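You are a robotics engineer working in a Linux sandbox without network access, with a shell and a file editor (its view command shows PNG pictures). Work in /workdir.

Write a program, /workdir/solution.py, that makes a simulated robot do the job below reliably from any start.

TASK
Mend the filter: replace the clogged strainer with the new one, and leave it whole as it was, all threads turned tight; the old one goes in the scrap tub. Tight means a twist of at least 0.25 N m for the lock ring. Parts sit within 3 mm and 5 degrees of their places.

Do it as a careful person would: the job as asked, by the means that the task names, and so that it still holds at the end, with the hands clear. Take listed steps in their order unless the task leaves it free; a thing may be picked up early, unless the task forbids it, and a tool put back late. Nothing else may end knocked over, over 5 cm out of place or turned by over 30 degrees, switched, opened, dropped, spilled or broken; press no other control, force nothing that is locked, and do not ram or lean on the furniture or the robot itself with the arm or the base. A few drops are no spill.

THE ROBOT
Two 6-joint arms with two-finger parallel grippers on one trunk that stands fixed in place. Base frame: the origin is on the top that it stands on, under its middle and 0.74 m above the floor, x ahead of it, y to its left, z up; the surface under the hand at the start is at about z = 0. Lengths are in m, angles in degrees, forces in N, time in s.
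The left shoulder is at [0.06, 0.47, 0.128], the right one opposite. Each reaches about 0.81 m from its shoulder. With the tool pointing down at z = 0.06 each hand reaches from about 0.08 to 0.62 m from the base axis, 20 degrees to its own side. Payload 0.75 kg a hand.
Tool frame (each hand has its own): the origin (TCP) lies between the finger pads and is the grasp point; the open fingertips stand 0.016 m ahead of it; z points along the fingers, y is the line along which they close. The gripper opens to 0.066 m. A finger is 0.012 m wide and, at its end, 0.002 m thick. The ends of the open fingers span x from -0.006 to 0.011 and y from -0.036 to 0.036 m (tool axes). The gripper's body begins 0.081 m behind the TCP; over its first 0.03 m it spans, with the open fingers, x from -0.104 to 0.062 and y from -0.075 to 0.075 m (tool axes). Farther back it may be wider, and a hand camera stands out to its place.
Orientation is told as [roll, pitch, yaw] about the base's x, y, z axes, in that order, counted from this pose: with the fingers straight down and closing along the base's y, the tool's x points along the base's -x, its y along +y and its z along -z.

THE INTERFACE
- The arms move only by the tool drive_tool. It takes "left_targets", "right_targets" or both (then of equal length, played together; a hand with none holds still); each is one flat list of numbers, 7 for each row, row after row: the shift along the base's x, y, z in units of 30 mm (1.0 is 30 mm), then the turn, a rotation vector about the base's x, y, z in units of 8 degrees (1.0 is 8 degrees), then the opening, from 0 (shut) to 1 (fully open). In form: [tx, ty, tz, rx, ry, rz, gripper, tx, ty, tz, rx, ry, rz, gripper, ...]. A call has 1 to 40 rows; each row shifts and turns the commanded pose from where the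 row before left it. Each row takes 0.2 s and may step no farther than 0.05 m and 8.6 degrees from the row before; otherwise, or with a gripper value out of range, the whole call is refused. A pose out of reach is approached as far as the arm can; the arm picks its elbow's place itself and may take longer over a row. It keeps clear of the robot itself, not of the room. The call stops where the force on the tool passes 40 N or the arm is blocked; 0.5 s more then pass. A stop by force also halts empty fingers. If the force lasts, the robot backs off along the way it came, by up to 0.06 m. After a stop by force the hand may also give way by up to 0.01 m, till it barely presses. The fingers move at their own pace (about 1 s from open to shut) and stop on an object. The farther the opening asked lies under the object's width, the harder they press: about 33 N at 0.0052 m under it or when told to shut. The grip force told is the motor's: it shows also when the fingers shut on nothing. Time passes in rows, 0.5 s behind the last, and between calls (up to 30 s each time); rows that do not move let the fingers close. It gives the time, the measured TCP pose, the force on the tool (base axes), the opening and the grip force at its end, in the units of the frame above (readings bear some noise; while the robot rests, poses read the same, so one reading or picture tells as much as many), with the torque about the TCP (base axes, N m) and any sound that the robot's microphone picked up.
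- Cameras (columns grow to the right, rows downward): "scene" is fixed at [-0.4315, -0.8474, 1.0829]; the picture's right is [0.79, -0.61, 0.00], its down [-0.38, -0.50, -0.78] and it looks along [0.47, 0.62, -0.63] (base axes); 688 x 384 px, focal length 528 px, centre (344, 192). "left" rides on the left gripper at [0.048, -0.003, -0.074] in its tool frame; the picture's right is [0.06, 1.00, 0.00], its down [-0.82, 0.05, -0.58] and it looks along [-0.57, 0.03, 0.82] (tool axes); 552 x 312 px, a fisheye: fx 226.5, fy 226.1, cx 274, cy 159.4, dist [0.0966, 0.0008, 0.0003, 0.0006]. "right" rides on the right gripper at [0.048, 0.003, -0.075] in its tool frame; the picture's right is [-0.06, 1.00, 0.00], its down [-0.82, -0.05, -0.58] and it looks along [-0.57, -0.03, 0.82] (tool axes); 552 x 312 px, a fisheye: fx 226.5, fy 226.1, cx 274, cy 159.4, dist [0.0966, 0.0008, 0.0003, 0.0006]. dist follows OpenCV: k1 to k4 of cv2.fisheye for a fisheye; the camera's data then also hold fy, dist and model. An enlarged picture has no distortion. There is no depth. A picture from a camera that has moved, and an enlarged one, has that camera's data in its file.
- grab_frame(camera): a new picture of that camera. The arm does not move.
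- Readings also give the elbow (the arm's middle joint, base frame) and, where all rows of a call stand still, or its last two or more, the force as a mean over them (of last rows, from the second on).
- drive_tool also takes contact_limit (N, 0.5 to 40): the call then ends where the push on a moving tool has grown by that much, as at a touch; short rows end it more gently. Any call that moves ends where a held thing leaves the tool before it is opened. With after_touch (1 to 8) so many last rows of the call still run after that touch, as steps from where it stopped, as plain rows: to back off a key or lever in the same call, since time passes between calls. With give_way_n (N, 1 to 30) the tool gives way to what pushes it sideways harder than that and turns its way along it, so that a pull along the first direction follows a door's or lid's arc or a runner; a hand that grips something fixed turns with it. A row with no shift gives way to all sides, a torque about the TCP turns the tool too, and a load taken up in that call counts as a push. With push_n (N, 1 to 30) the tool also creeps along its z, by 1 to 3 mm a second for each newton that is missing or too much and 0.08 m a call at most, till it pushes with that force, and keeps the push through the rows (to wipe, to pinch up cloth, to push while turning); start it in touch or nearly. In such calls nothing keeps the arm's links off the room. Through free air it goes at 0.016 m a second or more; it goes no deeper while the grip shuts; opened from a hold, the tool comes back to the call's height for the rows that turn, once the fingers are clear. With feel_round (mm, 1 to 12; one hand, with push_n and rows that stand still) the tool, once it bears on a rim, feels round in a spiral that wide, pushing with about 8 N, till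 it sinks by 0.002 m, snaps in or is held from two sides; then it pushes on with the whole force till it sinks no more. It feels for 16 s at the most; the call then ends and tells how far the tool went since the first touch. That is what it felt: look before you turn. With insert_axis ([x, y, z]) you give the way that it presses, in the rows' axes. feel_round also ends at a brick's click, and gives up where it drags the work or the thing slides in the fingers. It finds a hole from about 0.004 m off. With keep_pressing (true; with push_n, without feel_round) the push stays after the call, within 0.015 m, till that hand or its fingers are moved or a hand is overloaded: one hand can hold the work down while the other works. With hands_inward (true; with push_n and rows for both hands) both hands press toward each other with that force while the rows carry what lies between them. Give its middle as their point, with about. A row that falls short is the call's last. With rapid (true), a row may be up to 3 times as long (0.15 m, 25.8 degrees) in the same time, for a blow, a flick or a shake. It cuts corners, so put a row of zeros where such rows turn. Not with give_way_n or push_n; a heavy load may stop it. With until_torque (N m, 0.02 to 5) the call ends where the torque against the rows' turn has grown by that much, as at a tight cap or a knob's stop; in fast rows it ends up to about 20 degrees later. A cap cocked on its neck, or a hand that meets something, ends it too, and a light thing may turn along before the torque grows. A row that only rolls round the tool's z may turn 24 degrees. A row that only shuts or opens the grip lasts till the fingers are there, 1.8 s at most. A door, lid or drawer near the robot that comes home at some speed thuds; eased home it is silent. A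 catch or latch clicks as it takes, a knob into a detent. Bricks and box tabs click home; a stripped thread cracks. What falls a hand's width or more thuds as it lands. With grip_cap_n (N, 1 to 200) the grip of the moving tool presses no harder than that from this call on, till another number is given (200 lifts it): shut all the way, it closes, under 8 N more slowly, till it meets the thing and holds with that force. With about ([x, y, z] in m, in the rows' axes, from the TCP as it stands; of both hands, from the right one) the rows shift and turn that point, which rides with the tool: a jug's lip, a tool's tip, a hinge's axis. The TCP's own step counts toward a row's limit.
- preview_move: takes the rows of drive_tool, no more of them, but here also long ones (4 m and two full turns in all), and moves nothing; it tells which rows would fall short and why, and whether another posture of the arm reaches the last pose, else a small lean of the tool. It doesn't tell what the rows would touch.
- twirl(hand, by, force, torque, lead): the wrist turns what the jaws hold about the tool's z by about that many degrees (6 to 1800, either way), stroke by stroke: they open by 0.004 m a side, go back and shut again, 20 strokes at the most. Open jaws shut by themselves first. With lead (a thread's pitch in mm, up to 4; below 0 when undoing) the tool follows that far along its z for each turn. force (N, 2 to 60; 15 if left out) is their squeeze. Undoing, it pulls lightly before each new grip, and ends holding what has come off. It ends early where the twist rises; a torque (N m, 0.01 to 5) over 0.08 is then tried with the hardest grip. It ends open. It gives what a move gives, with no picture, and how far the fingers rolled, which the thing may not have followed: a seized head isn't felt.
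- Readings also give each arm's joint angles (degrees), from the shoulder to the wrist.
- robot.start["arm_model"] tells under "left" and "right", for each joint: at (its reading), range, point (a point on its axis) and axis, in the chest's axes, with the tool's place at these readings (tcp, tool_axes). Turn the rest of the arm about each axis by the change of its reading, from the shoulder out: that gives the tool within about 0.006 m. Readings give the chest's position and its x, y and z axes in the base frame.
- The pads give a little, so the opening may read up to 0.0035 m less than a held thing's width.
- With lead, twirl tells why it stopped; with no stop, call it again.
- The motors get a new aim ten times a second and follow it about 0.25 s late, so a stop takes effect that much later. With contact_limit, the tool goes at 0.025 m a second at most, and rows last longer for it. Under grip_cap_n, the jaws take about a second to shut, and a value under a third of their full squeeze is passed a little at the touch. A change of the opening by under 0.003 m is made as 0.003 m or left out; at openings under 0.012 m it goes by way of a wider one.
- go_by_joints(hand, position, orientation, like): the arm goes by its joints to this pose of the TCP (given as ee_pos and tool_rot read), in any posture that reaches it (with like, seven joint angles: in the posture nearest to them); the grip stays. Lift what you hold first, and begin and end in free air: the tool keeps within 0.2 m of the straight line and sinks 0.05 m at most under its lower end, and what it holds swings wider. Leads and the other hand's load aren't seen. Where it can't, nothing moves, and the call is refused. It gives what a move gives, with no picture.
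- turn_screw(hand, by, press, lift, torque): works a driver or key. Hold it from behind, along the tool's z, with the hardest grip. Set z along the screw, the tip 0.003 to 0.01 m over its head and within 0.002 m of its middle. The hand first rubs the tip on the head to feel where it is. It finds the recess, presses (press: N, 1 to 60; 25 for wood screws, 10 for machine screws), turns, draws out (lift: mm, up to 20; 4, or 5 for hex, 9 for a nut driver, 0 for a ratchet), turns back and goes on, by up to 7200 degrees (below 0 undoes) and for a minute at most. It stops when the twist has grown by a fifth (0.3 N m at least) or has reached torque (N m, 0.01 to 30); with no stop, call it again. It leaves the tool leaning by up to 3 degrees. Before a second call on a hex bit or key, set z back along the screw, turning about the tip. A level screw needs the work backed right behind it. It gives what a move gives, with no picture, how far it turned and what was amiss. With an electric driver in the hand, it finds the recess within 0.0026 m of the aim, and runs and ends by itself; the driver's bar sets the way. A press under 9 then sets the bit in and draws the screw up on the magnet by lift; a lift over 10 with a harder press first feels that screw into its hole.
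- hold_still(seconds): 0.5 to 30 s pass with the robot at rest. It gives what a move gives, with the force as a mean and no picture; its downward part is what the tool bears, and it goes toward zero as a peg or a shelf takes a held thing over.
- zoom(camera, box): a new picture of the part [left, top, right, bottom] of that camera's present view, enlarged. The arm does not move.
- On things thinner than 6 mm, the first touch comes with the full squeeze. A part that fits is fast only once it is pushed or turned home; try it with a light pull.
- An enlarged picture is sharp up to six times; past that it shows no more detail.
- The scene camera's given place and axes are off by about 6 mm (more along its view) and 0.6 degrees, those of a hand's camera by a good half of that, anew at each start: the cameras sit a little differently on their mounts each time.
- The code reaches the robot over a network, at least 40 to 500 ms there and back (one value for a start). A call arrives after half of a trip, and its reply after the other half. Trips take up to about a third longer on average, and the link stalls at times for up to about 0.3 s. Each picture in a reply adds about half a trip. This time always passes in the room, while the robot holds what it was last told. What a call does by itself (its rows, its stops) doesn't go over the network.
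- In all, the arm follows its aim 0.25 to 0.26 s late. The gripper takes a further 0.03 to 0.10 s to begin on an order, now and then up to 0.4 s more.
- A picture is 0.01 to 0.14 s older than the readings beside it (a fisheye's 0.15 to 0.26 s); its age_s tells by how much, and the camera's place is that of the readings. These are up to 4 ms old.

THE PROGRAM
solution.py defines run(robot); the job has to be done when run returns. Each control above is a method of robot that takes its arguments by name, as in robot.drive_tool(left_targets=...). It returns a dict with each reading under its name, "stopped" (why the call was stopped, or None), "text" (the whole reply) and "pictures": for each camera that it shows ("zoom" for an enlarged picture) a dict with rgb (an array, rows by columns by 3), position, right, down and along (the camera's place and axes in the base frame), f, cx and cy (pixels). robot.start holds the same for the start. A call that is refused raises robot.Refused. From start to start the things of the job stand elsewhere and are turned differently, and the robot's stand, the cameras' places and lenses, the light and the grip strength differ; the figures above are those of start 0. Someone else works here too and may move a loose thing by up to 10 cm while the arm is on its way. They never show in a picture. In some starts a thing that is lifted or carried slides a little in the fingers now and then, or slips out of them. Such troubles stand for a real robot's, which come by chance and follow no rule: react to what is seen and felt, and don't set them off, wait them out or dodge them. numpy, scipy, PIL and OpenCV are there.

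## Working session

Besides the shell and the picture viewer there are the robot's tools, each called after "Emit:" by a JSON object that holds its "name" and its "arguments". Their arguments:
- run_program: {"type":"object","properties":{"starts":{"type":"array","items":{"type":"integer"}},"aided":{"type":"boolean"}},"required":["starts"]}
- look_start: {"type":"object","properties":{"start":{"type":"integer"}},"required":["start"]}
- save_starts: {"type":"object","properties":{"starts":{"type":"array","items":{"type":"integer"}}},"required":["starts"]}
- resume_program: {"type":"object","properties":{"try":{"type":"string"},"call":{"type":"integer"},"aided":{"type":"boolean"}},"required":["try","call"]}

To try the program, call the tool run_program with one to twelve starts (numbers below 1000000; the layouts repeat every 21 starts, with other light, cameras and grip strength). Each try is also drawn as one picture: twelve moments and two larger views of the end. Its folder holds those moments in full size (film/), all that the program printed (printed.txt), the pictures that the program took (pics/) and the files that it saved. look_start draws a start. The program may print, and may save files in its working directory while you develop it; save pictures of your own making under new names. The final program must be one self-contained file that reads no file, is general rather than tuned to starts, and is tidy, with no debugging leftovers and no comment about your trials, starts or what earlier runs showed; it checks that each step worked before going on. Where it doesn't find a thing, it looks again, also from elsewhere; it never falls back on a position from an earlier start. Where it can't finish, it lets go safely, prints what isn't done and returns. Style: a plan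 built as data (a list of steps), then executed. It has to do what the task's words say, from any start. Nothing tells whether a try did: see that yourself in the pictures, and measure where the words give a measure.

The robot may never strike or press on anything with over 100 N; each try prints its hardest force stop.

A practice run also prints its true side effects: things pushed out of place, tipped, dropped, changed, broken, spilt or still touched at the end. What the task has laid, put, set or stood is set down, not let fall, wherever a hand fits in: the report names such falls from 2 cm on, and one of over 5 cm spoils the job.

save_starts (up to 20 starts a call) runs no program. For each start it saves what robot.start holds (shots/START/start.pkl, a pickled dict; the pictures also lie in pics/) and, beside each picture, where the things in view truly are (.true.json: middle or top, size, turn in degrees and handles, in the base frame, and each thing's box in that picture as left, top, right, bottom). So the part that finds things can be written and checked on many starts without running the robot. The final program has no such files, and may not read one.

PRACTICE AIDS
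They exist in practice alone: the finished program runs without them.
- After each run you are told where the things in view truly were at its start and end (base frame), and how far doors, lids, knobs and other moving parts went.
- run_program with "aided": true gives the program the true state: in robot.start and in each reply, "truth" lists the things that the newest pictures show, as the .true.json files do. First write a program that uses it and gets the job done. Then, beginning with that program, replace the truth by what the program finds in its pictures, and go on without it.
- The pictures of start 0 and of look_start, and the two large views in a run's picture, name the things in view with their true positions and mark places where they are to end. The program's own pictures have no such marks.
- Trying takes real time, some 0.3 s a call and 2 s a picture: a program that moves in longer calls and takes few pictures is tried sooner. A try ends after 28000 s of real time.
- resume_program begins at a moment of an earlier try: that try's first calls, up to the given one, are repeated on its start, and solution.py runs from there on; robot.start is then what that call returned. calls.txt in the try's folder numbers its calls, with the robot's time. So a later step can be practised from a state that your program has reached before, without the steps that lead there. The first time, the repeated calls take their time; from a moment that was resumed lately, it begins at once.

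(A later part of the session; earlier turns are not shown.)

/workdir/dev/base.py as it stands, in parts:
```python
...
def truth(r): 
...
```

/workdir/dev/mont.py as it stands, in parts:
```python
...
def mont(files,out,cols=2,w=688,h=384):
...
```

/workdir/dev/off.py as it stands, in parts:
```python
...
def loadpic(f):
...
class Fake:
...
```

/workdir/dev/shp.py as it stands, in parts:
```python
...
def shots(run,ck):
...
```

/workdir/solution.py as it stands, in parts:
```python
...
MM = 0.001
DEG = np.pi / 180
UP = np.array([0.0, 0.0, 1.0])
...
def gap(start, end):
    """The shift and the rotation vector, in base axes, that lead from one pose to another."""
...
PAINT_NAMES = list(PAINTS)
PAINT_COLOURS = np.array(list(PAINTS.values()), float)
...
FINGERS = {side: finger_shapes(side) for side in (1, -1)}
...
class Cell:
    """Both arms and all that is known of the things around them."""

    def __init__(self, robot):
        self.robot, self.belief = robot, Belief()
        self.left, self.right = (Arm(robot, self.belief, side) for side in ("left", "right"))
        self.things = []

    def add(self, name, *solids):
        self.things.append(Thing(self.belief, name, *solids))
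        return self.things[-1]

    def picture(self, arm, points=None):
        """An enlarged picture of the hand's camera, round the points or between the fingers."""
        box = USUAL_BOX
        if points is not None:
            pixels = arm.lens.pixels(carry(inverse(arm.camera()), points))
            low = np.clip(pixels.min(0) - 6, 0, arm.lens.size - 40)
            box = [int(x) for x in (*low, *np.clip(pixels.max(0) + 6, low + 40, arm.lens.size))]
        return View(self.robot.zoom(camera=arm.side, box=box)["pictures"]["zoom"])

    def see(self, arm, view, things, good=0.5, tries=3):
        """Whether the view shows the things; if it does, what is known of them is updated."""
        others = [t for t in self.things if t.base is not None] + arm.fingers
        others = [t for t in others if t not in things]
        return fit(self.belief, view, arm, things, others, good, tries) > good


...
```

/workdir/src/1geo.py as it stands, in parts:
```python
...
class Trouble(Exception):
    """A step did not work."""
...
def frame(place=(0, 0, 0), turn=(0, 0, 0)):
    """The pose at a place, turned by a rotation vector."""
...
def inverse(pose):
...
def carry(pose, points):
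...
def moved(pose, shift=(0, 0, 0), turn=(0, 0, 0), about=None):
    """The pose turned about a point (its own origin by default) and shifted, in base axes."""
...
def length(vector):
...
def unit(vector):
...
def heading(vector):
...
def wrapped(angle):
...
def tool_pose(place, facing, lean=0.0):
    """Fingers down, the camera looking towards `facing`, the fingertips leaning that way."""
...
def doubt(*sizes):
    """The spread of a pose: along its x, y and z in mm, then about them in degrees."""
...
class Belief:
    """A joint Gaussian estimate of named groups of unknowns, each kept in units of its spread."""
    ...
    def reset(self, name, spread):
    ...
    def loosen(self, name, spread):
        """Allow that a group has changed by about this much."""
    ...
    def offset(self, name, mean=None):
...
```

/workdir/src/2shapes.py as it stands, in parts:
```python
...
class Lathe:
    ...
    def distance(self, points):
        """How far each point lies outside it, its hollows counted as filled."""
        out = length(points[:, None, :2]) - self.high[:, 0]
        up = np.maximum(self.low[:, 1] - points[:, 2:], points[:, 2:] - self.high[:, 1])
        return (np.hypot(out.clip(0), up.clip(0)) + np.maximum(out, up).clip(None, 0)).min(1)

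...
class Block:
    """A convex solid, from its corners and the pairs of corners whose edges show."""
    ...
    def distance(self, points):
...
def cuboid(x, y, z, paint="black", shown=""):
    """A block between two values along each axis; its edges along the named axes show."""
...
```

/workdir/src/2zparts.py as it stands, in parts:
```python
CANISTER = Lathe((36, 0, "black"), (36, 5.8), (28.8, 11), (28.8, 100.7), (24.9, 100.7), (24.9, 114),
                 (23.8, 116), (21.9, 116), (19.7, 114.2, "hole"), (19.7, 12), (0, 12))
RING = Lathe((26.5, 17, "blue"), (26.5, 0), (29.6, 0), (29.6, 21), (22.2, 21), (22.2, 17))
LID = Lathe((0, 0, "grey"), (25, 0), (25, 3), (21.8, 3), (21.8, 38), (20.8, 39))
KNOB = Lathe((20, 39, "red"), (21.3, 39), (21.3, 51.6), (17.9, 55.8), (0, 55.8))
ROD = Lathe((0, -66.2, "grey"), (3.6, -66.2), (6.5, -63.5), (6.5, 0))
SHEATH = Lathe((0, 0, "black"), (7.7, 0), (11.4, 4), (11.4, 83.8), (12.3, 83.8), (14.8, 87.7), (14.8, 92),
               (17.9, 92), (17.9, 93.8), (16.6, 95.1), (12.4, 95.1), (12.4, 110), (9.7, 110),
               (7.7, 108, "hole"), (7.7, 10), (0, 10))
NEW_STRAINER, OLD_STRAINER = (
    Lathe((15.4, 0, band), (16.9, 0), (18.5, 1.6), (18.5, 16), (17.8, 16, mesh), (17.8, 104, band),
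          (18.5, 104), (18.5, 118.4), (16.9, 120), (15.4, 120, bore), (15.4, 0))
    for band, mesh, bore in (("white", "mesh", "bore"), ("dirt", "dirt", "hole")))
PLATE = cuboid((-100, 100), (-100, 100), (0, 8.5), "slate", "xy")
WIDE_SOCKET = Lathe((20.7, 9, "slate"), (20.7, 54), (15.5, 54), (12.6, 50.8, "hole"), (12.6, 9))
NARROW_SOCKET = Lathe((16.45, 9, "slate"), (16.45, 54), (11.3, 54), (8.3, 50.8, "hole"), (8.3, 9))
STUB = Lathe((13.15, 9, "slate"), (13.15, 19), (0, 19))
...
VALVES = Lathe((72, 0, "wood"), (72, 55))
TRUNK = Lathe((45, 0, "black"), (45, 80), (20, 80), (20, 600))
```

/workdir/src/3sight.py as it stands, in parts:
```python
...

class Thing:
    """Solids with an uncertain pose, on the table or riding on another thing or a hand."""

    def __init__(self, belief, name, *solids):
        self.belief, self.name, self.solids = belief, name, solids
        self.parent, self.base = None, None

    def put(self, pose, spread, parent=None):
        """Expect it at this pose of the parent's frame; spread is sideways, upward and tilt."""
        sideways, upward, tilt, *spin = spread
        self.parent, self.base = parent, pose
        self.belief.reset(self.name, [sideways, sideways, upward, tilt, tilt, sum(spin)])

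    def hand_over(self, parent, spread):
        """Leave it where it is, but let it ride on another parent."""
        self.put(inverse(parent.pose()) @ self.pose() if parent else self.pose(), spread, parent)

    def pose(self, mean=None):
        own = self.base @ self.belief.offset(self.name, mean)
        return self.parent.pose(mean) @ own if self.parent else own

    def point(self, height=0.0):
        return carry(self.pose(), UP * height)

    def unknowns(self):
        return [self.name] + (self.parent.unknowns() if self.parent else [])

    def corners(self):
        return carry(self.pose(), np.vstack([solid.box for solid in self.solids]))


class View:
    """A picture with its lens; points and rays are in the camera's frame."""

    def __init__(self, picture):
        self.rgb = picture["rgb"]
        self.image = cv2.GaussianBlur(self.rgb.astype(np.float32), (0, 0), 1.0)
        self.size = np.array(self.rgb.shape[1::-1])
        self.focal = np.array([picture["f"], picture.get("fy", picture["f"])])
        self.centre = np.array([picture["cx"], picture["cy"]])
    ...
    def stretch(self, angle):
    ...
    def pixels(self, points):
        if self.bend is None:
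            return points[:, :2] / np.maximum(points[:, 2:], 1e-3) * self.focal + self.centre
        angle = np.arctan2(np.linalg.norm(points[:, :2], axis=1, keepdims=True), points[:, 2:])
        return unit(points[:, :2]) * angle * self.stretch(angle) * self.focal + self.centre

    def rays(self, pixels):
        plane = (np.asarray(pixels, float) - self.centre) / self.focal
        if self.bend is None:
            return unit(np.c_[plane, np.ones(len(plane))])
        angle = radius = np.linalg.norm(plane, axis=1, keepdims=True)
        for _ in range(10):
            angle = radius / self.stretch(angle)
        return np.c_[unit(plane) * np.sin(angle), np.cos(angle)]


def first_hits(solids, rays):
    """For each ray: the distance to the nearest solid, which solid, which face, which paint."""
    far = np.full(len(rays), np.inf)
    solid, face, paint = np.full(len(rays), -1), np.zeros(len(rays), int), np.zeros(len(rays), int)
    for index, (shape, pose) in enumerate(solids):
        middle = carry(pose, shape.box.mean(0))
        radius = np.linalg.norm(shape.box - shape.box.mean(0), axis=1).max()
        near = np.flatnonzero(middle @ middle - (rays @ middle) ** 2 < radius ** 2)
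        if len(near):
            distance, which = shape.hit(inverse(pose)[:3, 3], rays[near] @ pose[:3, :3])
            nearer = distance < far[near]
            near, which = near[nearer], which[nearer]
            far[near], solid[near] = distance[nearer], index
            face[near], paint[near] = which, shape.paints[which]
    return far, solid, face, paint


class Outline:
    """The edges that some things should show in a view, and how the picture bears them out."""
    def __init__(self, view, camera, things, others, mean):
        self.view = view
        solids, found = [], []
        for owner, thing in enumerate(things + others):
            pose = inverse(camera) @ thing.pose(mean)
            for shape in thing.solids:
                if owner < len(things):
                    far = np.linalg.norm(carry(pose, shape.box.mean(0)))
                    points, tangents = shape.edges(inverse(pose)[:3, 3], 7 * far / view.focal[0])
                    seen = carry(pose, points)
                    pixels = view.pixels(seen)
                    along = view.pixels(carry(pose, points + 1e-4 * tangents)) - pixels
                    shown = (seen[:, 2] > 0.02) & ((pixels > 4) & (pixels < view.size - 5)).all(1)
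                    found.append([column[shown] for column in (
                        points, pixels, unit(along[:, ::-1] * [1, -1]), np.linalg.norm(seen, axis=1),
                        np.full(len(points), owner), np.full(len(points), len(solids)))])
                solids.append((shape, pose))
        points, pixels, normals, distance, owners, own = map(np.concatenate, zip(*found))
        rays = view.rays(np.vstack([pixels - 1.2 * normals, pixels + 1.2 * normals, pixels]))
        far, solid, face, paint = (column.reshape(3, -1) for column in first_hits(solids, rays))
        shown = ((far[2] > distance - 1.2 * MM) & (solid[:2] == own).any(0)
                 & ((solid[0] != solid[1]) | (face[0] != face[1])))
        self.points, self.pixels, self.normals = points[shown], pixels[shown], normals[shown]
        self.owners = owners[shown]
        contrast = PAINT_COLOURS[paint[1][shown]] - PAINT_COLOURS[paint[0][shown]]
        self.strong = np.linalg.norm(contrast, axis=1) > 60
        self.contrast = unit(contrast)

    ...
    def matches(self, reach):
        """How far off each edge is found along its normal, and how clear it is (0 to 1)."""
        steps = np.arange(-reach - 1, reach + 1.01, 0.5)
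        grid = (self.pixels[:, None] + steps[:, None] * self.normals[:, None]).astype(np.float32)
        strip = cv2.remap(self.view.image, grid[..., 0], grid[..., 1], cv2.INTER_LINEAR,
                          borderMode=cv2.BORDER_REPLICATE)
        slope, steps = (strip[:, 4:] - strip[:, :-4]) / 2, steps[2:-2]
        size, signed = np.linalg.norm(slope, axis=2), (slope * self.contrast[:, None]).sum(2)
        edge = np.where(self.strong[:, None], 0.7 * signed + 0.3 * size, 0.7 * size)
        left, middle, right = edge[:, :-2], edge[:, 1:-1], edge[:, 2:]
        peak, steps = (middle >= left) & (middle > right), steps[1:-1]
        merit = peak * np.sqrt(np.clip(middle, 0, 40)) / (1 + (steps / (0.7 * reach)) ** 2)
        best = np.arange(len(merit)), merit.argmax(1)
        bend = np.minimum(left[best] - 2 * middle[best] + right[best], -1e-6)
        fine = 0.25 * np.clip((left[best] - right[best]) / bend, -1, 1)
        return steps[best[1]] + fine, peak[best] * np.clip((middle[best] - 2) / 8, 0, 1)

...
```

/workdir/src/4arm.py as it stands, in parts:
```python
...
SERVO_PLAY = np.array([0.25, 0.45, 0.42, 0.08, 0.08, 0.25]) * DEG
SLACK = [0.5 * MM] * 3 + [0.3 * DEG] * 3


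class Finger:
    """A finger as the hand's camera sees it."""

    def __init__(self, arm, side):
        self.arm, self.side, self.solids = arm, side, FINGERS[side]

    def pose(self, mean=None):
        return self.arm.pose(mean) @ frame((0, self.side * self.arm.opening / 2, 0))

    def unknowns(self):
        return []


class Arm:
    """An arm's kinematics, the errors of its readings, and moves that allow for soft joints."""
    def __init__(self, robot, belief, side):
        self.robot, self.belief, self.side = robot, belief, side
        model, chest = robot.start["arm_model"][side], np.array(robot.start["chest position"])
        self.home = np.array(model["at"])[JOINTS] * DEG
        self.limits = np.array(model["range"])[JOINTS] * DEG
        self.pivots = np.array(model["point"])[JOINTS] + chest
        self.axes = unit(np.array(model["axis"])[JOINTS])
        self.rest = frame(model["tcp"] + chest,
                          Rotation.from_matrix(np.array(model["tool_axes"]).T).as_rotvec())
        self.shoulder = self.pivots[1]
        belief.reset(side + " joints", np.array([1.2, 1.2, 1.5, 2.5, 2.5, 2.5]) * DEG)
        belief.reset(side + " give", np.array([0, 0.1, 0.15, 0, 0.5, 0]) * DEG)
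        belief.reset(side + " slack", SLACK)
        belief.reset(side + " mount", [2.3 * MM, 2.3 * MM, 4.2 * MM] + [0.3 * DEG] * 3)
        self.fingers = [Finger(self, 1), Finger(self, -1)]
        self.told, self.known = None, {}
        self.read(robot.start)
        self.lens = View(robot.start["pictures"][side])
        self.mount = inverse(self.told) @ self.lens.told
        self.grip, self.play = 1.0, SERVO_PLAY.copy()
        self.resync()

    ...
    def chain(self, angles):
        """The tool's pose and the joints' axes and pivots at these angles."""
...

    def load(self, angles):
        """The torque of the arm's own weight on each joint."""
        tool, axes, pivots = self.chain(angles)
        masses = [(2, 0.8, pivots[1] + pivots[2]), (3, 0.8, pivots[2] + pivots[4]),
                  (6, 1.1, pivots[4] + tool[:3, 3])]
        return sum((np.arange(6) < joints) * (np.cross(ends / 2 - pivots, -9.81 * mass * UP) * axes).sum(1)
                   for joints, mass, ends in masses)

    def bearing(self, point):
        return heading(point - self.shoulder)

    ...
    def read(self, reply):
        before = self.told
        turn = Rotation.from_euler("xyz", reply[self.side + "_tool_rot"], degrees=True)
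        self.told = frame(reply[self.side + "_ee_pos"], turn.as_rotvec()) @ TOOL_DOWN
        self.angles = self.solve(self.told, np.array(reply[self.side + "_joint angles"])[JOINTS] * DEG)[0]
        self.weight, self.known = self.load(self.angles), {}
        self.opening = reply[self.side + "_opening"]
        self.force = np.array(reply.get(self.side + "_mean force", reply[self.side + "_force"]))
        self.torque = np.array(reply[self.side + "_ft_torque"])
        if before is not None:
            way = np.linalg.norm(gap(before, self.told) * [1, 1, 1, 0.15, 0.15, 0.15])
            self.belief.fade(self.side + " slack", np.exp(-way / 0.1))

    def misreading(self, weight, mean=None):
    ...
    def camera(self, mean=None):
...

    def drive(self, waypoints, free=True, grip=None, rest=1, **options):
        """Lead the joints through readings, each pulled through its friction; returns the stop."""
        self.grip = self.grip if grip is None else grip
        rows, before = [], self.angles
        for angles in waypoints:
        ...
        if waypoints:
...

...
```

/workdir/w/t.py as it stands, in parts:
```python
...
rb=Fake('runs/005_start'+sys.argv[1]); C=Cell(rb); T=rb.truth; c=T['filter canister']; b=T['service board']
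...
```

View /workdir/w/b.png

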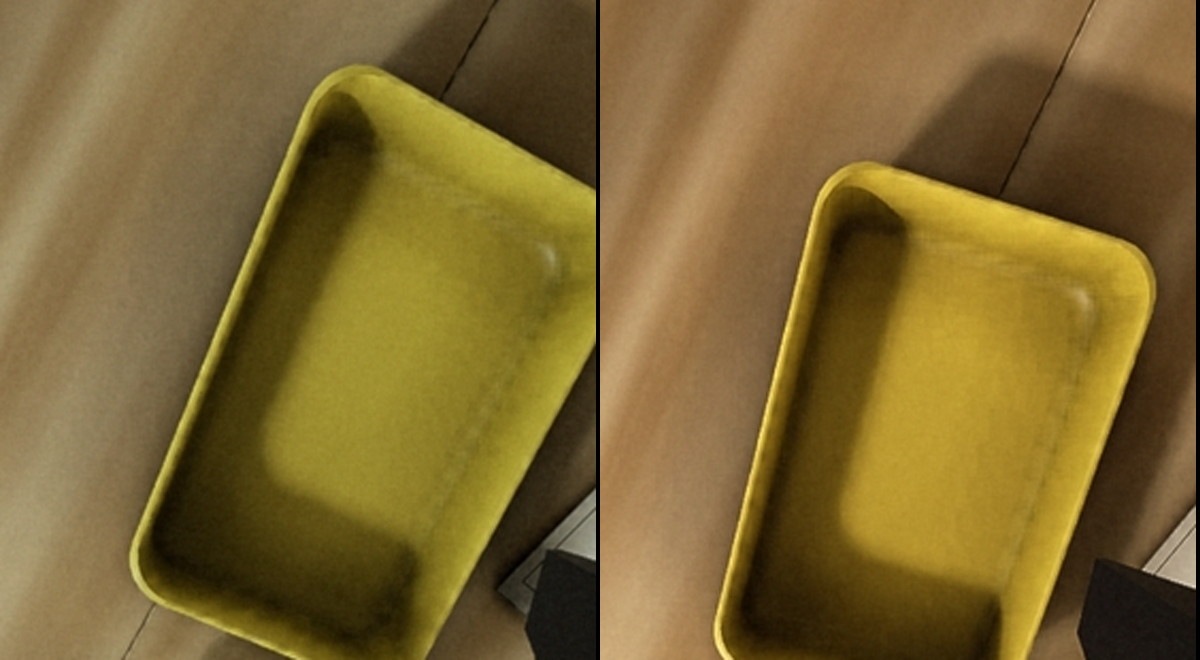

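```bash
cd /workdir && python3 - <<'E'
s=open('src/2zparts.py').read()
a=s.index('TUB = ['); b=s.index('VALVES')
s=s[:a]+'''TUB_FLOOR = cuboid((-82, 82), (-52, 52), (0, 4), "yellow")
TUB_WALLS = [Block(carry(frame(turn=UP * quarter * 90 * DEG),
                         [(out - inward, side * half, z) for side in (1, -1)
                          for inward, z in ((0, 50), (4, 50), (5, 0), (8, 0))]), [(0, 4)], "yellow")
             for quarter, (out, half) in enumerate([(90, 43), (60, 73)] * 2)]
'''+s[b:]
open('src/2zparts.py','w').write(s)

s=open('src/3sight.py').read()
a=s.index('class Thing'); b=s.index('class View')
s=s[:a]+'''class Thing:
    """Solids with an uncertain pose, on the table or riding on another thing or a hand."""

    def __init__(self, belief, name, solids):
        self.belief, self.name, self.solids = belief, name, solids
        self.parent, self.base, self.pivot = None, None, 0.0
        self.box = np.vstack([solid.box for solid in solids])
        self.cloud = np.vstack([solid.cloud for solid in solids])

    def put(self, pose, spread, parent=None, pivot=0.0):
        """Expect it at this pose in the parent's frame; it may tilt about the pivot's height."""
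        self.parent, self.base, self.pivot = parent, pose @ frame(UP * pivot), pivot
        self.belief.reset(self.name, spread)

    def pose(self, mean=None):
        own = self.base @ self.belief.offset(self.name, mean)
        own[:3, 3] -= own[:3, 2] * self.pivot
        return self.parent.pose(mean) @ own if self.parent else own

    def point(self, height=0.0):
        return carry(self.pose(), UP * height)

    def lineage(self):
        return [self] + (self.parent.lineage() if self.parent else [])

    def unknowns(self):
        return [self.name] + (self.parent.unknowns() if self.parent else [])


'''+s[b:]
s=s.replace('''        return np.c_[unit(plane) * np.sin(angle), np.cos(angle)]
''','''        return np.c_[unit(plane) * np.sin(angle), np.cos(angle)]

    def paints(self):
        """The nearest paint of each pixel, with the table's wood as the measure of the light."""
        middle = self.image[:130, 170:380].reshape(-1, 3)
        red, green, blue = middle.T
        wood = middle[(red > 1.1 * blue) & (blue > 0.4 * green) & (green > 50)]
        light = PAINT_COLOURS[0] / np.median(wood, axis=0) if len(wood) > 500 else 1.0
        shade = np.array([[1, -1, 0], [0, -0.6, 0.6], [0.07, 0.07, 0.07]]).T
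        found, known = (np.log(rgb + 12) @ shade for rgb in (self.image * light, PAINT_COLOURS))
        return (found @ known.T - (known ** 2).sum(1) / 2).argmax(2)
''')
s=s.replace("np.linalg.norm(points[:, :2], axis=1, keepdims=True)","length(points[:, None, :2])").replace("np.linalg.norm(plane, axis=1, keepdims=True)","length(plane[:, None])")
s=s.replace("np.linalg.norm(shape.box - shape.box.mean(0), axis=1)","length(shape.box - shape.box.mean(0))").replace("np.linalg.norm(carry(pose, shape.box.mean(0)))","length(carry(pose, shape.box.mean(0)))")
s=s.replace("np.linalg.norm(seen, axis=1)","length(seen)").replace("np.linalg.norm(contrast, axis=1)","length(contrast)").replace("np.linalg.norm(slope, axis=2)","length(slope)")
s+='''

def guesses(view, camera, hidden, solid, paints, rests):
    """Poses at which the picture shows the solid's paints, with others around them; best first."""
    painted = np.isin(view.paints(), [PAINT_NAMES.index(paint) for paint in paints]) * 1.0
    painted[hidden] = 0.3
    chosen = np.argwhere(painted[::3, ::3] == 1)[:, ::-1] * 3
    rays = view.rays(chosen[::len(chosen) // 1200 + 1]) @ camera[:3, :3].T
    rays = rays[rays[:, 2] < -0.3]
    middle, half = solid.box.mean(0), np.ptp(solid.box, axis=0) / 2
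    inside = middle + 0.62 * half * np.array(list(product((-1, 0, 1), repeat=3)))
    found = []
    for rest in rests if len(rays) else ():
        centre = carry(rest, middle)
        flat = np.flatnonzero(np.abs(rest[2, :3]) < 0.7)
        ring = np.array([step / np.abs(step).max() for step in map(level, np.arange(24) * 15 * DEG)])
        around = middle + ring[:, :2] @ np.diag(half + 10 * MM)[flat]
        places = camera[:3, 3] + rays * (centre[2] - camera[2, 3]) / rays[:, 2:]
        spots = places[:, None] + carry(rest, np.vstack([inside, around])) - centre
        pixels = view.pixels(carry(inverse(camera), spots.reshape(-1, 3))).astype(np.float32)
        share = cv2.remap(painted, pixels.reshape(len(places), -1, 2), None, cv2.INTER_LINEAR,
                          borderValue=0.3)
        score = share[:, :len(inside)].mean(1) - share[:, len(inside):].mean(1)
        found += [(score[i], places[i], moved(rest, places[i] - centre)) for i in np.argsort(-score)[:40]]
    kept = []
    for score, place, pose in sorted(found, key=lambda guess: -guess[0]):
        if score > 0.35 and all(length(place - other) > half.max() for other, _ in kept):
            kept.append((place, pose))
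    return [pose for _, pose in kept]
'''
open('src/3sight.py','w').write(s)

s=open('src/4arm.py').read()
s=s.replace('''    def unknowns(self):
        return []
''','''    def unknowns(self):
        return self.arm.unknowns()
''')
s=s.replace("SLACK = [0.5 * MM] * 3 + [0.3 * DEG] * 3\n","")
s=s.replace('''belief.reset(side + " slack", SLACK)''','''belief.reset(side + " slack", doubt(0.5, 0.5, 0.5, 0.3, 0.3, 0.3))''')
s=s.replace('''[2.3 * MM, 2.3 * MM, 4.2 * MM] + [0.3 * DEG] * 3''','''doubt(2.3, 2.3, 4.2, 0.3, 0.3, 0.3)''')
s=s.replace('''        self.shoulder = self.pivots[1]
''','''        self.shoulder = self.pivots[1]
        tool, axes, pivots = self.chain(np.zeros(6))
        self.upper_arm, self.forearm = pivots[2] - pivots[1], length(pivots[4] - pivots[2])
        self.wrist, self.sense = length(tool[:3, 3] - pivots[4]), np.sign(axes[0, 2])
''')
s=s.replace('''    def load(self, angles):''','''    def posture(self, pose):
        """The joint angles for a pose with the elbow up and the forearm rolled least, or None."""
        wrist = carry(pose, -UP * self.wrist) - self.shoulder
        upper, fore, span = length(self.upper_arm), self.forearm, length(wrist)
        if not 0.12 < span < upper + fore - 0.006:
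            return None
        slope = np.arctan2(length(wrist[:2]), wrist[2])
        first = slope - np.arccos((span ** 2 + upper ** 2 - fore ** 2) / (2 * span * upper))
        second = slope + np.arccos((span ** 2 + fore ** 2 - upper ** 2) / (2 * span * fore))
        first -= np.arctan2(self.upper_arm[0], self.upper_arm[2])
        left = inverse(frame(turn=UP * heading(wrist)) @ frame(turn=(0, second, 0))) @ pose
        roll = wrapped(2 * heading(left[:3, 2])) / 2
        left = frame(turn=-UP * roll) @ left
        angles = np.array([heading(wrist), first, second - first, roll,
                           np.arctan2(left[0, 2], left[2, 2]), np.arctan2(left[1, 0], left[1, 1])])
        angles[[0, 3, 5]] *= self.sense
        free = (angles > self.limits[:, 0] + 8 * DEG) & (angles < self.limits[:, 1] - 8 * DEG)
        return angles if free.all() else None

    def awkwardness(self, pose):
        """A cost for a pose that twists the wrist or lies near a stretched or singular posture."""
        angles = self.posture(pose)
        if angles is None:
            return np.inf
        _, _, elbow, roll, pitch, spin = angles / DEG
        outreach = length((carry(pose, -UP * self.wrist) - self.shoulder)[:2])
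        return ((roll / 40) ** 2 + (spin / 90) ** 2 + max(0, (55 - elbow) / 12) ** 2
                + max(0, (15 - abs(pitch)) / 10) ** 2 + max(0, (0.16 - outreach) / 0.03) ** 2)

    def load(self, angles):''')
s=s.replace('''    def unknowns(self):
        return [self.side + name''','''    def lineage(self):
        return [self]

    def unknowns(self):
        return [self.side + name''')
s=s.replace("np.linalg.norm(","length(")
s=s.replace("            length = max(length(shift), np.hypot(length(tip), roll) / (220 * DEG)) / speed\n            shares, waypoints = np.linspace(0, 1, int(1.25 * length) + 2)[1:], [angles]\n            for share in shares - 0.4 * np.sin(2 * np.pi * shares) / (2 * np.pi):\n",
"            waypoints = [angles]\n            for share in eased(max(length(shift), np.hypot(length(tip), roll) / (220 * DEG)) / speed):\n")
s=s.replace('''

class Finger:''','''

def eased(steps):
    """Shares of a way, slow at both ends and no more than 1 / steps apart on average."""
    shares = np.linspace(0, 1, int(1.25 * steps) + 2)[1:]
    return shares - 0.4 * np.sin(2 * np.pi * shares) / (2 * np.pi)


class Finger:''')
open('src/4arm.py','w').write(s)
E
cat > w/t3.py <<'E'
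import sys,glob,cv2,json; sys.path.insert(0,'dev')
from off import *
F=Fake('runs/018_start1'); b=Belief()
for side in ('left','right'):
    A=Arm(F,b,side)
    for p in (tool_pose([.25,.05,.13],-1*(1 if side=='left' else -1)+.3,0.2),tool_pose([.25,.05,.08],A.bearing(np.array([.25,.05,0]))+.3,85*DEG)):
        t=time.time(); q=A.posture(p); print(q/DEG,gap(A.chain(q)[0],p),A.awkwardness(p),time.time()-t)
print([len(s.cloud) for s in HAND+FINGERS[1]+[CANISTER,SHEATH,NEW_STRAINER,LID,RING]])
E
python3 w/t3.py
```

```text
[67.9816 15.0637 89.6846 -5.8725 65.2077 29.8701] [-0.      0.0001 -0.0001  0.0006  0.0004 -0.0008] 0.13170490643037186 0.00038051605224609375
[ 77.9195  23.5284 136.4173  31.944  -67.7043 -10.4935] [-0.0001  0.     -0.0001  0.001  -0.0001 -0.0002] 0.6513549655508943 0.0003094673156738281
[69.5837 33.3295 60.5129  1.008  74.7414 -5.0689] [ 0.     -0.      0.0001 -0.0007  0.0001  0.0007] 0.0038071940382503476 0.00030994415283203125
[ 60.742   31.7918 116.1047 -31.9539 -56.7619  16.3998] [ 0.      0.0001  0.     -0.0007 -0.0007 -0.    ] 0.6713627051846106 0.00028824806213378906
[188, 140, 52, 84, 184, 56, 71, 176, 200, 176, 64, 56]
```

```bash
cd /workdir && cat > src/5cell.py <<'E'


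# ------------------------------------------------------------------------------- the workplace

BETWEEN_FINGERS = [150, 20, 400, 160]
LOOKOUTS = {
    "left": [(0.19, 0.19, -65), (0.20, 0.28, -75), (0.22, 0.09, -65), (0.10, 0.14, -85)],
    "right": [(0.24, -0.22, 55), (0.11, -0.22, 75), (0.30, -0.11, 55), (0.40, -0.25, 35),
              (0.30, -0.40, 15), (0.17, -0.10, 70)],
}
ROOM = 25 * MM
NUDGE = doubt(0.7, 0.7, 0.7, 0.4, 0.4, 0.4)
LYING = doubt(5, 25, 25, 8, 3)

# How to search for a thing: (solid, its height, its paints) for each sign of it, the poses it
# may rest in, their spread when upright, and the turns that the signs cannot tell apart.
Search = namedtuple("Search", "signs rests spread turns", defaults=[(0,)])


def lookout(x, y, facing):
    return tool_pose((x, y, 0.3), facing * DEG, -15 * DEG)


class Cell:
    """Both arms and all that is known of the things around them."""

    def __init__(self, robot):
        self.robot, self.belief = robot, Belief()
        self.arms = {side: Arm(robot, self.belief, side) for side in ("left", "right")}
        self.things, self.searches, self.missing, self.unseen = {}, {}, set(), set()

    def add(self, name, solids, parent=None, place=(0, 0, 0), spread=doubt(0), search=None):
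        thing = self.things[name] = Thing(self.belief, name, solids)
        thing.put(frame(np.array(place) * MM), spread, self.things.get(parent))
        if search:
            self.searches[thing] = search
            if not parent:
                self.missing.add(thing)
        return thing

    def other(self, arm):
        return next(other for other in self.arms.values() if other is not arm)

    def present(self):
        return [thing for thing in self.things.values() if not self.missing & set(thing.lineage())]

    def family(self, head):
        """The thing or hand's riders, after the thing itself."""
        riders = [thing for thing in self.present() if head in thing.lineage()[1:]]
        return [head] * isinstance(head, Thing) + riders

    # Looking

    def picture(self, arm, points=None):
        """An enlarged picture of the hand's camera, round the points or between the fingers."""
        box = BETWEEN_FINGERS
        if points is not None:
            pixels = arm.lens.pixels(carry(inverse(arm.camera()), points))
            low = np.clip(pixels.min(0) - 8, 0, arm.lens.size - 40)
            box = [int(x) for x in (*low, *np.clip(pixels.max(0) + 8, low + 40, arm.lens.size))]
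        return View(self.robot.zoom(camera=arm.side, box=box)["pictures"]["zoom"])

    def outlines(self, *heads):
        return np.vstack([carry(thing.pose(), thing.cloud) for head in heads
                          for thing in self.family(head) if thing not in self.unseen])

    def match(self, arm, view, things, good, tries=3):
        """How well the view shows the things; above `good`, what is known of them is updated."""
        things = [thing for thing in things if thing not in self.unseen]
        others = self.present() + arm.fingers + self.other(arm).fingers
        others = [thing for thing in others if thing not in things and thing not in self.unseen]
        return fit(self.belief, view, arm, things, others, good, tries)

    def look(self, arm, *heads, good=0.5):
        """Whether one new picture shows each of these things about where it is thought to be."""
        view, seen = self.picture(arm, self.outlines(*heads)), []
        for head in heads:
            self.belief.loosen(head.name, NUDGE)
            seen.append(self.match(arm, view, self.family(head), good) > good)
        return all(seen)

    def spot(self, arm, thing):
        """Search the hand's present view for a thing."""
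        view, search = View(self.robot.grab_frame(camera=arm.side)["pictures"][arm.side]), self.searches[thing]
        near = [(solid, inverse(arm.camera()) @ own.pose())
                for own in arm.fingers + self.family(arm) for solid in own.solids]
        pixels = np.mgrid[2:view.size[0]:4, 2:view.size[1]:4].T
        hidden = np.isfinite(first_hits(near, view.rays(pixels.reshape(-1, 2)))[0]).reshape(pixels.shape[:2])
        hidden = cv2.resize(cv2.dilate(hidden.astype(np.uint8), np.ones((5, 5))), tuple(view.size)) > 0
        self.missing.discard(thing)
        for solid, height, paints in search.signs:
            rests = [rest @ frame(UP * height) for rest in search.rests]
            for pose in guesses(view, arm.camera(), hidden, solid, paints, rests)[:3]:
                if self.confirm(arm, thing, pose @ frame(-UP * height)):
                    return True
        self.missing.add(thing)
        return False

    def confirm(self, arm, thing, pose):
        """Whether a close picture shows the thing near this pose."""
        search = self.searches[thing]
        spread = search.spread if pose[2, 2] > 0.7 else LYING
        thing.put(pose, spread)
        points = self.outlines(thing)
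        view = self.picture(arm, np.vstack([points + 12 * MM, points - 12 * MM]))

        def merit(turn, good=np.inf):
            thing.put(pose @ frame(turn=UP * turn * DEG), spread, pivot=thing.box[:, 2].mean())
            return self.match(arm, view, self.family(thing), good, 1)

        return merit(max(search.turns, key=merit) if len(search.turns) > 1 else 0, 0.55) > 0.55

    def find(self, arm, thing):
        """Search from where the hand is, then from one lookout after another."""
        if self.spot(arm, thing):
            return
        for searcher in (arm, self.other(arm)):
            for place in LOOKOUTS[searcher.side]:
                self.travel(searcher, lookout(*place))
                if self.spot(searcher, thing):
                    return
            self.travel(searcher, lookout(*LOOKOUTS[searcher.side][0]))
        raise Trouble(f"the {thing.name} is nowhere to be seen")

    # Keeping clear

    def obstacles(self, arm, spared=()):
        """The solids of each thing in a hand's way, with the base frame in that thing's frame."""
        other = self.other(arm)
        things = [thing for thing in self.present() + other.fingers
                  if thing not in spared and thing not in self.family(arm)]
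        return [(thing.solids, inverse(thing.pose())) for thing in things] + [(HAND, inverse(other.pose()))]

    def load_cloud(self, arm):
        held = self.family(arm)
        return carry(inverse(arm.pose()), self.outlines(held[0])) if held else np.zeros((0, 3))

    def travel(self, arm, pose, speed=0.03):
        """Go to a pose joint by joint, raising the arm on the way as far as things require."""
        goal = arm.posture(pose)
        if goal is None:
            raise Trouble(f"the {arm.side} arm cannot reach there")
        start = arm.angles + arm.misreading(arm.weight)
        cloud = np.vstack([hand_cloud(arm.opening), self.load_cloud(arm)])
        obstacles, plans = self.obstacles(arm), []
        for rises in sorted(product((0, 7, 14, 26), repeat=2), key=sum):
            corners = [start, start - RAISE * rises[0], goal - RAISE * rises[1], goal]
            path = [first + share * (last - first) for first, last in zip(corners, corners[1:])
                    for share in eased(arm.stretch(first, last) / speed) if (first != last).any()]
            gaps = np.array([clearances(carry(arm.chain(angles)[0], cloud), obstacles)
                             for angles in [start] + path])
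            wanted = np.minimum(gaps[[0, -1]].min(0), ROOM)
            squeeze = (wanted - gaps.min(0)).max()
            cost = ((ROOM - gaps).clip(0) ** 2).sum() * 1e4 + (squeeze > 3 * MM) * 1e4 * squeeze
            plans.append((cost + 0.1 * sum(rises), (gaps.min(0) < np.minimum(wanted - 3 * MM, 0)).any(), path))
            if min(plans, key=lambda plan: plan[0])[0] < 0.1 * sum(rises) + 0.7:
                break
        _, blocked, path = min(plans, key=lambda plan: plan[0])
        if blocked:
            raise Trouble(f"the {arm.side} hand has no free way")
        path = [angles - arm.misreading(arm.load(angles)) for angles in path]
        arm.check(arm.drive(path))


RAISE = np.array([0, 1, 0, 0, 0, 0]) * DEG


def hand_cloud(opening):
    fingers = [solid.cloud + (0, side * opening / 2, 0) for side in FINGERS for solid in FINGERS[side]]
    return np.vstack([solid.cloud for solid in HAND] + fingers)


def clearances(points, obstacles):
    """The least distance from the points to the table and to each obstacle, up to ROOM."""
    gaps = [min(ROOM, points[:, 2].min())]
    for solids, base in obstacles:
        own, least = carry(base, points), ROOM
        for solid in solids:
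            near = own[((own > solid.box.min(0) - ROOM) & (own < solid.box.max(0) + ROOM)).all(1)]
            least = solid.distance(near).min(initial=least)
        gaps.append(least)
    return np.array(gaps)
E
python3 - <<'E'
s=open('/workdir/src/4arm.py').read()
s=s.replace('''    def bearing(self, point):''','''    def stretch(self, start, end):
        """The length of a move between two postures, turns counted as ways."""
        shift = length(self.chain(end)[0][:3, 3] - self.chain(start)[0][:3, 3])
        return max(shift, np.abs(end - start).max() / (220 * DEG))

    def bearing(self, point):''')
s=s.replace('''    def drive(self, waypoints''','''    def check(self, stop):
        if stop:
            raise Trouble(f"the {self.side} arm was stopped: {stop}")

    def drive(self, waypoints''')
open('/workdir/src/4arm.py','w').write(s)
E
cat > src/6job.py <<'E'


# ------------------------------------------------------------------------------------- the job

PAD = np.array([2.7, 0, 8]) * MM
STANDOFF = 55 * MM
HOVER = 12 * MM
SPINS = [frame(turn=UP * angle * DEG) for angle in range(0, 360, 15)]
IN_HAND = doubt(2, 0.4, 2, 1, 3)
LID_HEIGHT = 116.2 * MM
RING_TIGHT, RING_FREE, RING_HANGING = 101.8 * MM, 110.8 * MM, -14.1 * MM
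PITCH = 3 * MM

# How a part is held: its width there, the heights at which the pads may lie, the squeeze in N.
Grip = namedtuple("Grip", "width heights force")
# Where a part goes: the holder, the part's possible poses in the holder's frame, how far it
# must rise to come free, and by how much its middle may be off.
Seat = namedtuple("Seat", "holder poses depth slack")


def flat(span, height=0.0):
    return [frame(UP * height, UP * angle * DEG) for angle in range(0, span, 10)]


def on_side(span, height, dip=0.0):
    return [pose @ frame(turn=(0, 90 * DEG + dip, 0)) for pose in flat(span, height)]


def furnish(cell):
    """Tell the cell what things there are, how they fit together and how to search for them."""
    upright, loose = doubt(25, 25), doubt(0.8, 0.8, 1, 0.7, 0.7)
    cell.add("trunk", [TRUNK])
    cell.add("canister", [CANISTER], search=Search(
        [(KNOB, LID_HEIGHT, ["red"]), (CANISTER, 0, ["black", "hole"])], [np.eye(4)], upright))
    cell.add("valves", [VALVES], "canister")
    cell.add("board", [PLATE], search=Search(
        [(PLATE, 0, ["slate", "black", "bore", "hole"])], flat(90), doubt(25, 25, 0, 0, 0, 6), (0, 90, 180, 270)))
    cell.add("wide socket", [WIDE_SOCKET], "board", (58.3, 58.5, 0))
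    cell.add("narrow socket", [NARROW_SOCKET], "board", (60, -60, 0))
    cell.add("stub", [STUB], "board", (-56, 52.5, 0))
    cell.add("tub", [TUB_FLOOR, *TUB_WALLS], search=Search(
        [(TUB_FLOOR, 30 * MM, ["yellow"])], flat(180), doubt(25, 25, 0, 0, 0, 6)))
    strainer_rests = [frame(UP * 6 * MM)] + on_side(180, 19 * MM)
    cell.add("new strainer", [NEW_STRAINER], search=Search(
        [(NEW_STRAINER, 0, ["white", "mesh", "grey"])], strainer_rests, doubt(25, 25, 4)))
    cell.add("old strainer", [OLD_STRAINER], "canister", (0, 0, 12), loose, Search(
        [(OLD_STRAINER, 0, ["dirt"])], strainer_rests, doubt(25, 25, 4)))
    cell.add("sheath", [SHEATH], "canister", (0, 0, 40), loose, Search(
        [(SHEATH, 0, ["black", "hole"])], on_side(360, 11 * MM, -4 * DEG), upright))
    cell.add("lid", [LID], "canister", (0, 0, 116.2), doubt(0.2, 0.2, 0.2), Search(
        [(KNOB, 0, ["red"])], on_side(360, 28 * MM), upright))
    cell.add("ring", [RING], "lid", (0, 0, -14.4), doubt(0.2, 0.2, 0.5))
    cell.add("magnet", [KNOB, ROD], "lid", spread=doubt(0, 0, 0.3))
    cell.unseen = {cell.things["trunk"], cell.things["valves"]}
E
cat > dev/dbg.py <<'E'


# ---- development aids
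import pickle, time, json, traceback
np.set_printoptions(precision=4, suppress=True, linewidth=170)
def say(*a):
    with open('out.txt','a') as f: print(*a,file=f)
class Log:
    def __init__(s,robot):
        s.r=robot; s.start=robot.start; s.Refused=robot.Refused; s.log=[('start',{},s.strip(robot.start))]; s.truth={}; s.npic=0; s.take(robot.start)
    def take(s,r):
        for t in r.get('truth') or []:
            if 'centre' in t: s.truth[t['name']]=t
    def strip(s,r):
        d={k:v for k,v in r.items() if k!='pictures'}
        d['pictures']={c:{k:v for k,v in p.items() if k!='rgb'} for c,p in r.get('pictures',{}).items()}
        return d
    def __getattr__(s,n):
        f=getattr(s.r,n)
        def g(**kw):
            r=f(**kw); s.log.append((n,kw,s.strip(r))); s.take(r); s.last=r
            extra=[l for l in r['text'].split('\n') if not l.startswith(('left_','right_','time_s','chest','head','left joints','right joints'))]
            if n not in('zoom','grab_frame') and (r.get('stopped') or extra): say('   #',callno(),n,r.get('stopped'),extra)
            return r
        return g
    def save(s):
        pickle.dump(s.log,open('log.pkl','wb')); pickle.dump(DBG['servo'],open('servo.pkl','wb'))
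def callno(): return (len(DBG['rb'].log)-1+DBG.get('base',0)) if DBG['rb'] else 0
def draw(view,o):
    im=view.rgb[:,:,::-1].copy()
    if len(o.pixels):
        off,cl=o.matches(3)
        for p,a,b in zip(o.pixels,off,cl): cv2.circle(im,tuple(np.round(p*16).astype(int)),16,(0,255,0) if abs(a)<1.5 and b>.2 else (255,0,255),-1,cv2.LINE_AA,4)
    return im
_fit=fit; DBG={'n':0,'save':True,'rb':None,'servo':[],'ims':[]}
def fit(belief,view,arm,things,others,good,tries):
    t=time.time(); rel=lambda: inverse(arm.pose())@things[0].pose(); a=rel()
    m=_fit(belief,view,arm,things,others,good,tries); d=gap(a,rel()); DBG['n']+=1
    say(f"  fit{DBG['n']} c{callno()}",arm.side[0].upper(),getattr(things[0],'name','finger'),f'{m:.2f}','' if m>good else 'trial' if good>1 else 'FAIL',(d[:3]*1e3).round(1),(d[3:5]/DEG).round(1),f'{time.time()-t:.1f}s')
    if good<1:
        im=draw(view,Outline(view,arm.camera(),things,others,belief.mean)); cv2.putText(im,f"{DBG['n']} {getattr(things[0],'name','finger')} {m:.2f}",(5,540),0,0.8,(255,255,255),2)
        if DBG['save']: cv2.imwrite(f"fit{DBG['n']:03d}.jpg",im,[1,85])
        else: DBG['ims'].append(im)
    return m
def state(arm,tag,goal=None):
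    P=arm.pose(); e='' if goal is None else f"miss {(gap(goal,P)[:3]*1e3).round(1)} {(gap(goal,P)[3:]/DEG).round(1)}"
    say(f"[{callno()}] {tag} {arm.side} p",(P[:3,3]*1e3).round(1),e,'F',arm.force.round(1),'T',arm.torque.round(2),'o',round(arm.opening*1e3,1))
def tr(rb,*names):
    say('   truth',' | '.join(f"{n} {(np.array(t['centre'])*1e3).round().astype(int)} y{t['yaw']:.0f} t{t['tilt']}" for n,t in rb.truth.items() if any(k in n for k in names)))
class Pk(pickle.Pickler):
    def persistent_id(s,o):
        if isinstance(o,Log): return ('robot',)
        if isinstance(o,type) and globals().get(o.__name__) is o: return ('g',o.__name__)
        if isinstance(o,(Lathe,Block)):
            for k,v in globals().items():
                if v is o: return ('g',k)
        return None
def ckpt(C,name=''):
    n=callno()
    with open(f'ck{n}.pkl','wb') as f: Pk(f).dump((C,DBG['rb'].truth))
    say('CKPT',name,'call',n)
def restore(rb,run,n,start='*'):
    import glob
    class U(pickle.Unpickler):
        def persistent_load(s,p): return rb if p[0]=='robot' else globals()[p[1]]
    C,t=U(open(glob.glob(f'/workdir/runs/{run:03d}_start{start}/ck{n}.pkl')[0],'rb')).load(); DBG['base']=n; rb.truth={**t,**rb.truth}
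    return C
_call=Arm.call
def _c(self,control,**kw):
    r=_call(self,control,**kw)
    DBG['servo'].append(dict(n=callno(),side=self.side,aim=self.aim.copy(),angles=self.angles.copy(),F=self.force.copy(),T=self.torque.copy(),stopped=r['stopped'],opening=self.opening))
    return r
Arm.call=_c
E
cat > w/t4.py <<'E'
import sys,glob,cv2,json; sys.path.insert(0,'dev')
from off import *
# offline search test: zooms are cut out of the fisheye frame (no real enlargement)
def fakezoom(pic,box):
    v=View(pic); c=np.array([[(box[0]+box[2])/2,(box[1]+box[3])/2]]); h=max(box[2]-box[0],box[3]-box[1])/2
    r=v.rays(np.vstack([c-h,c+h])); p=r[:,:2]/r[:,2:]; half=np.ptp(p,axis=0).max()/2; f=min(276/half,450); m=p.mean(0)
    q=dict(pic); q.update(f=f,fy=f,cx=276-m[0]*f,cy=276-m[1]*f,model=None)
    g=np.mgrid[0:552,0:552].T.reshape(-1,2); z=View({**q,'rgb':np.zeros((552,552,3),np.uint8)})
    px=v.pixels(z.rays(g)).astype(np.float32).reshape(552,552,2); q['rgb']=cv2.remap(pic['rgb'],px,None,cv2.INTER_CUBIC); return q
for s in map(int,sys.argv[1:]):
    F=Fake(f'runs/018_start{s}'); C=Cell(F); furnish(C); T=C.things
    F.grab_frame=lambda camera:{'pictures':{camera:F.cur}}; F.zoom=lambda camera,box:{'pictures':{'zoom':fakezoom(F.cur,box)}}
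    for k,names in ((0,['board','new strainer']),(2,['canister','tub'])):
        sh=F.shots[k]; A=C.arms[sh['h']]; A.read(sh['r']); F.cur=loadpic(sh['file'])
        C.match(A,View(loadpic(F.shots[k+1]['file'])),A.fingers,0.7,6)
        for n in names:
            t=time.time(); ok=C.spot(A,T[n]); tt=F.truth[{'board':'service board','new strainer':'strainer','canister':'filter canister','tub':'scrap tub'}[n]]
            P=T[n].pose(); print(s,n,ok,'err',((T[n].point(T[n].box[:,2].mean())-tt['centre'])*1e3).round(),'yaw',round(heading(P[:3,0])/DEG),tt['yaw'],'up',P[2,2].round(1),tt['tilt'],f'{time.time()-t:.1f}s')
mont(DBG['ims'][-24:],'w/b.png',6,276,276)
E
python3 w/t4.py 1 16 18 36
```

```text
  fit1 c0 R finger 0.94  [-0.  0. -0.] [ 0. -0.] 0.1s
  fit2 c0 R board 0.60 trial [0. 0. 0.] [0. 0.] 0.4s
  fit3 c0 R board 0.57 trial [0. 0. 0.] [0. 0.] 0.4s
  fit4 c0 R board 0.64 trial [0. 0. 0.] [0. 0.] 0.4s
  fit5 c0 R board 0.75 trial [0. 0. 0.] [0. 0.] 0.4s
  fit6 c0 R board 0.74  [ -8.3 -10.5  -0.5] [1.2 0.3] 0.2s
1 board True err [  2.  -2. -23.] yaw -6 -96.0 up 1.0 0 2.1s
  fit7 c0 R new strainer 0.85  [-2.2  4.2 -0.2] [-1.1  0. ] 0.1s
1 new strainer True err [ 2. -4.  1.] yaw -2 85.0 up 0.0 90 0.3s
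  fit8 c0 L finger 0.99  [-0. -0.  0.] [0. 0.] 0.1s
  fit9 c0 L canister 0.71  [-2.7  4.  -1.7] [-1.1 -0.6] 0.4s
1 canister True err [-6. -4.  0.] yaw 0 -108.0 up 1.0 0 0.5s
  fit10 c0 L tub 0.67  [ -7.8 -11.3  -2. ] [-0.8  0. ] 0.1s
1 tub True err [ 3.  1. -5.] yaw 98 -81.0 up 1.0 0 0.3s
  fit11 c0 R finger 0.93  [0. 0. 0.] [ 0. -0.] 0.1s
  fit12 c0 R board 0.78 trial [0. 0. 0.] [0. 0.] 0.5s
  fit13 c0 R board 0.66 trial [0. 0. 0.] [0. 0.] 0.5s
  fit14 c0 R board 0.65 trial [0. 0. 0.] [0. 0.] 0.5s
  fit15 c0 R board 0.65 trial [0. 0. 0.] [0. 0.] 0.5s
  fit16 c0 R board 0.77  [-2.   7.1  2.5] [0.5 0.4] 0.2s
16 board True err [  1.   1. -23.] yaw -1 -89.0 up 1.0 0 2.2s
  fit17 c0 R new strainer 0.35 FAIL [0. 0. 0.] [0. 0.] 0.2s
  fit18 c0 R new strainer 0.72  [-5.5 -1.8 -3.7] [0.1 0. ] 0.1s
16 new strainer True err [ 1.  1. -1.] yaw 0 -40.0 up 1.0 0 0.5s
  fit19 c0 L finger 0.96  [ 0. -0.  0.] [0. 0.] 0.1s
  fit20 c0 L canister 0.76  [ 1.9 -8.1  3.3] [2.4 2.2] 0.4s
16 canister True err [6. 4. 0.] yaw 0 -92.0 up 1.0 0 0.5s
  fit21 c0 L tub 0.09 FAIL [0. 0. 0.] [0. 0.] 0.1s
  fit22 c0 L tub 0.43 FAIL [0. 0. 0.] [0. 0.] 0.1s
16 tub False err [ 26. -49.  -5.] yaw 0 -83.0 up 1.0 0 0.5s
  fit23 c0 R finger 1.00  [0. 0. 0.] [0. 0.] 0.1s
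  fit24 c0 R board 0.63 trial [0. 0. 0.] [0. 0.] 0.5s
  fit25 c0 R board 0.50 trial [0. 0. 0.] [0. 0.] 0.5s
  fit26 c0 R board 0.50 trial [0. 0. 0.] [0. 0.] 0.5s
  fit27 c0 R board 0.50 trial [0. 0. 0.] [0. 0.] 0.5s
  fit28 c0 R board 0.63  [ 1.8 -2.   2. ] [-4.1  1.7] 0.4s
18 board True err [  4.  -7. -23.] yaw -3 -89.0 up 1.0 0 2.4s
  fit29 c0 R new strainer 0.28 FAIL [0. 0. 0.] [0. 0.] 0.2s
  fit30 c0 R new strainer 0.34 FAIL [0. 0. 0.] [0. 0.] 0.1s
  fit31 c0 R new strainer 0.06 FAIL [0. 0. 0.] [0. 0.] 0.2s
18 new strainer False err [-434.  -31.    1.] yaw 90 167.0 up 0.0 90 0.7s
  fit32 c0 L finger 0.97  [ 0. -0.  0.] [-0. -0.] 0.2s
  fit33 c0 L canister 0.76  [ 1.5  3.8 -2.8] [-1.2 -1.2] 0.4s
18 canister True err [-2. -1.  0.] yaw 0 -73.0 up 1.0 0 0.5s
  fit34 c0 L tub 0.23 FAIL [0. 0. 0.] [0. 0.] 0.1s
  fit35 c0 L tub 0.42 FAIL [0. 0. 0.] [0. 0.] 0.1s
18 tub False err [ -3. -45.  -5.] yaw 20 -79.0 up 1.0 0 0.5s
  fit36 c0 R finger 0.94  [ 0. -0. -0.] [0. 0.] 0.1s
  fit37 c0 R board 0.82 trial [0. 0. 0.] [0. 0.] 0.4s
  fit38 c0 R board 0.64 trial [0. 0. 0.] [0. 0.] 0.4s
  fit39 c0 R board 0.62 trial [0. 0. 0.] [0. 0.] 0.5s
  fit40 c0 R board 0.64 trial [0. 0. 0.] [0. 0.] 0.4s
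  fit41 c0 R board 0.82  [-2.1  4.1  0.1] [0.4 1.2] 0.2s
36 board True err [  8.  -9. -23.] yaw 2 -84.0 up 1.0 0 2.1s
  fit42 c0 R new strainer 0.80  [-4.4  1.8 -1.7] [-0.6 -0.4] 0.1s
36 new strainer True err [6. 3. 1.] yaw 8 99.0 up 0.0 90 0.3s
  fit43 c0 L finger 1.00  [ 0.  0. -0.] [-0.  0.] 0.1s
  fit44 c0 L canister 0.73  [ 0.1 -4.1  2.2] [1.5 1.3] 0.4s
36 canister True err [9. 5. 0.] yaw 0 -91.0 up 1.0 0 0.5s
  fit45 c0 L tub 0.03 FAIL [0. 0. 0.] [0. 0.] 0.2s
36 tub False err [12. 27. -5.] yaw 40 -96.0 up 1.0 0 0.3s
```

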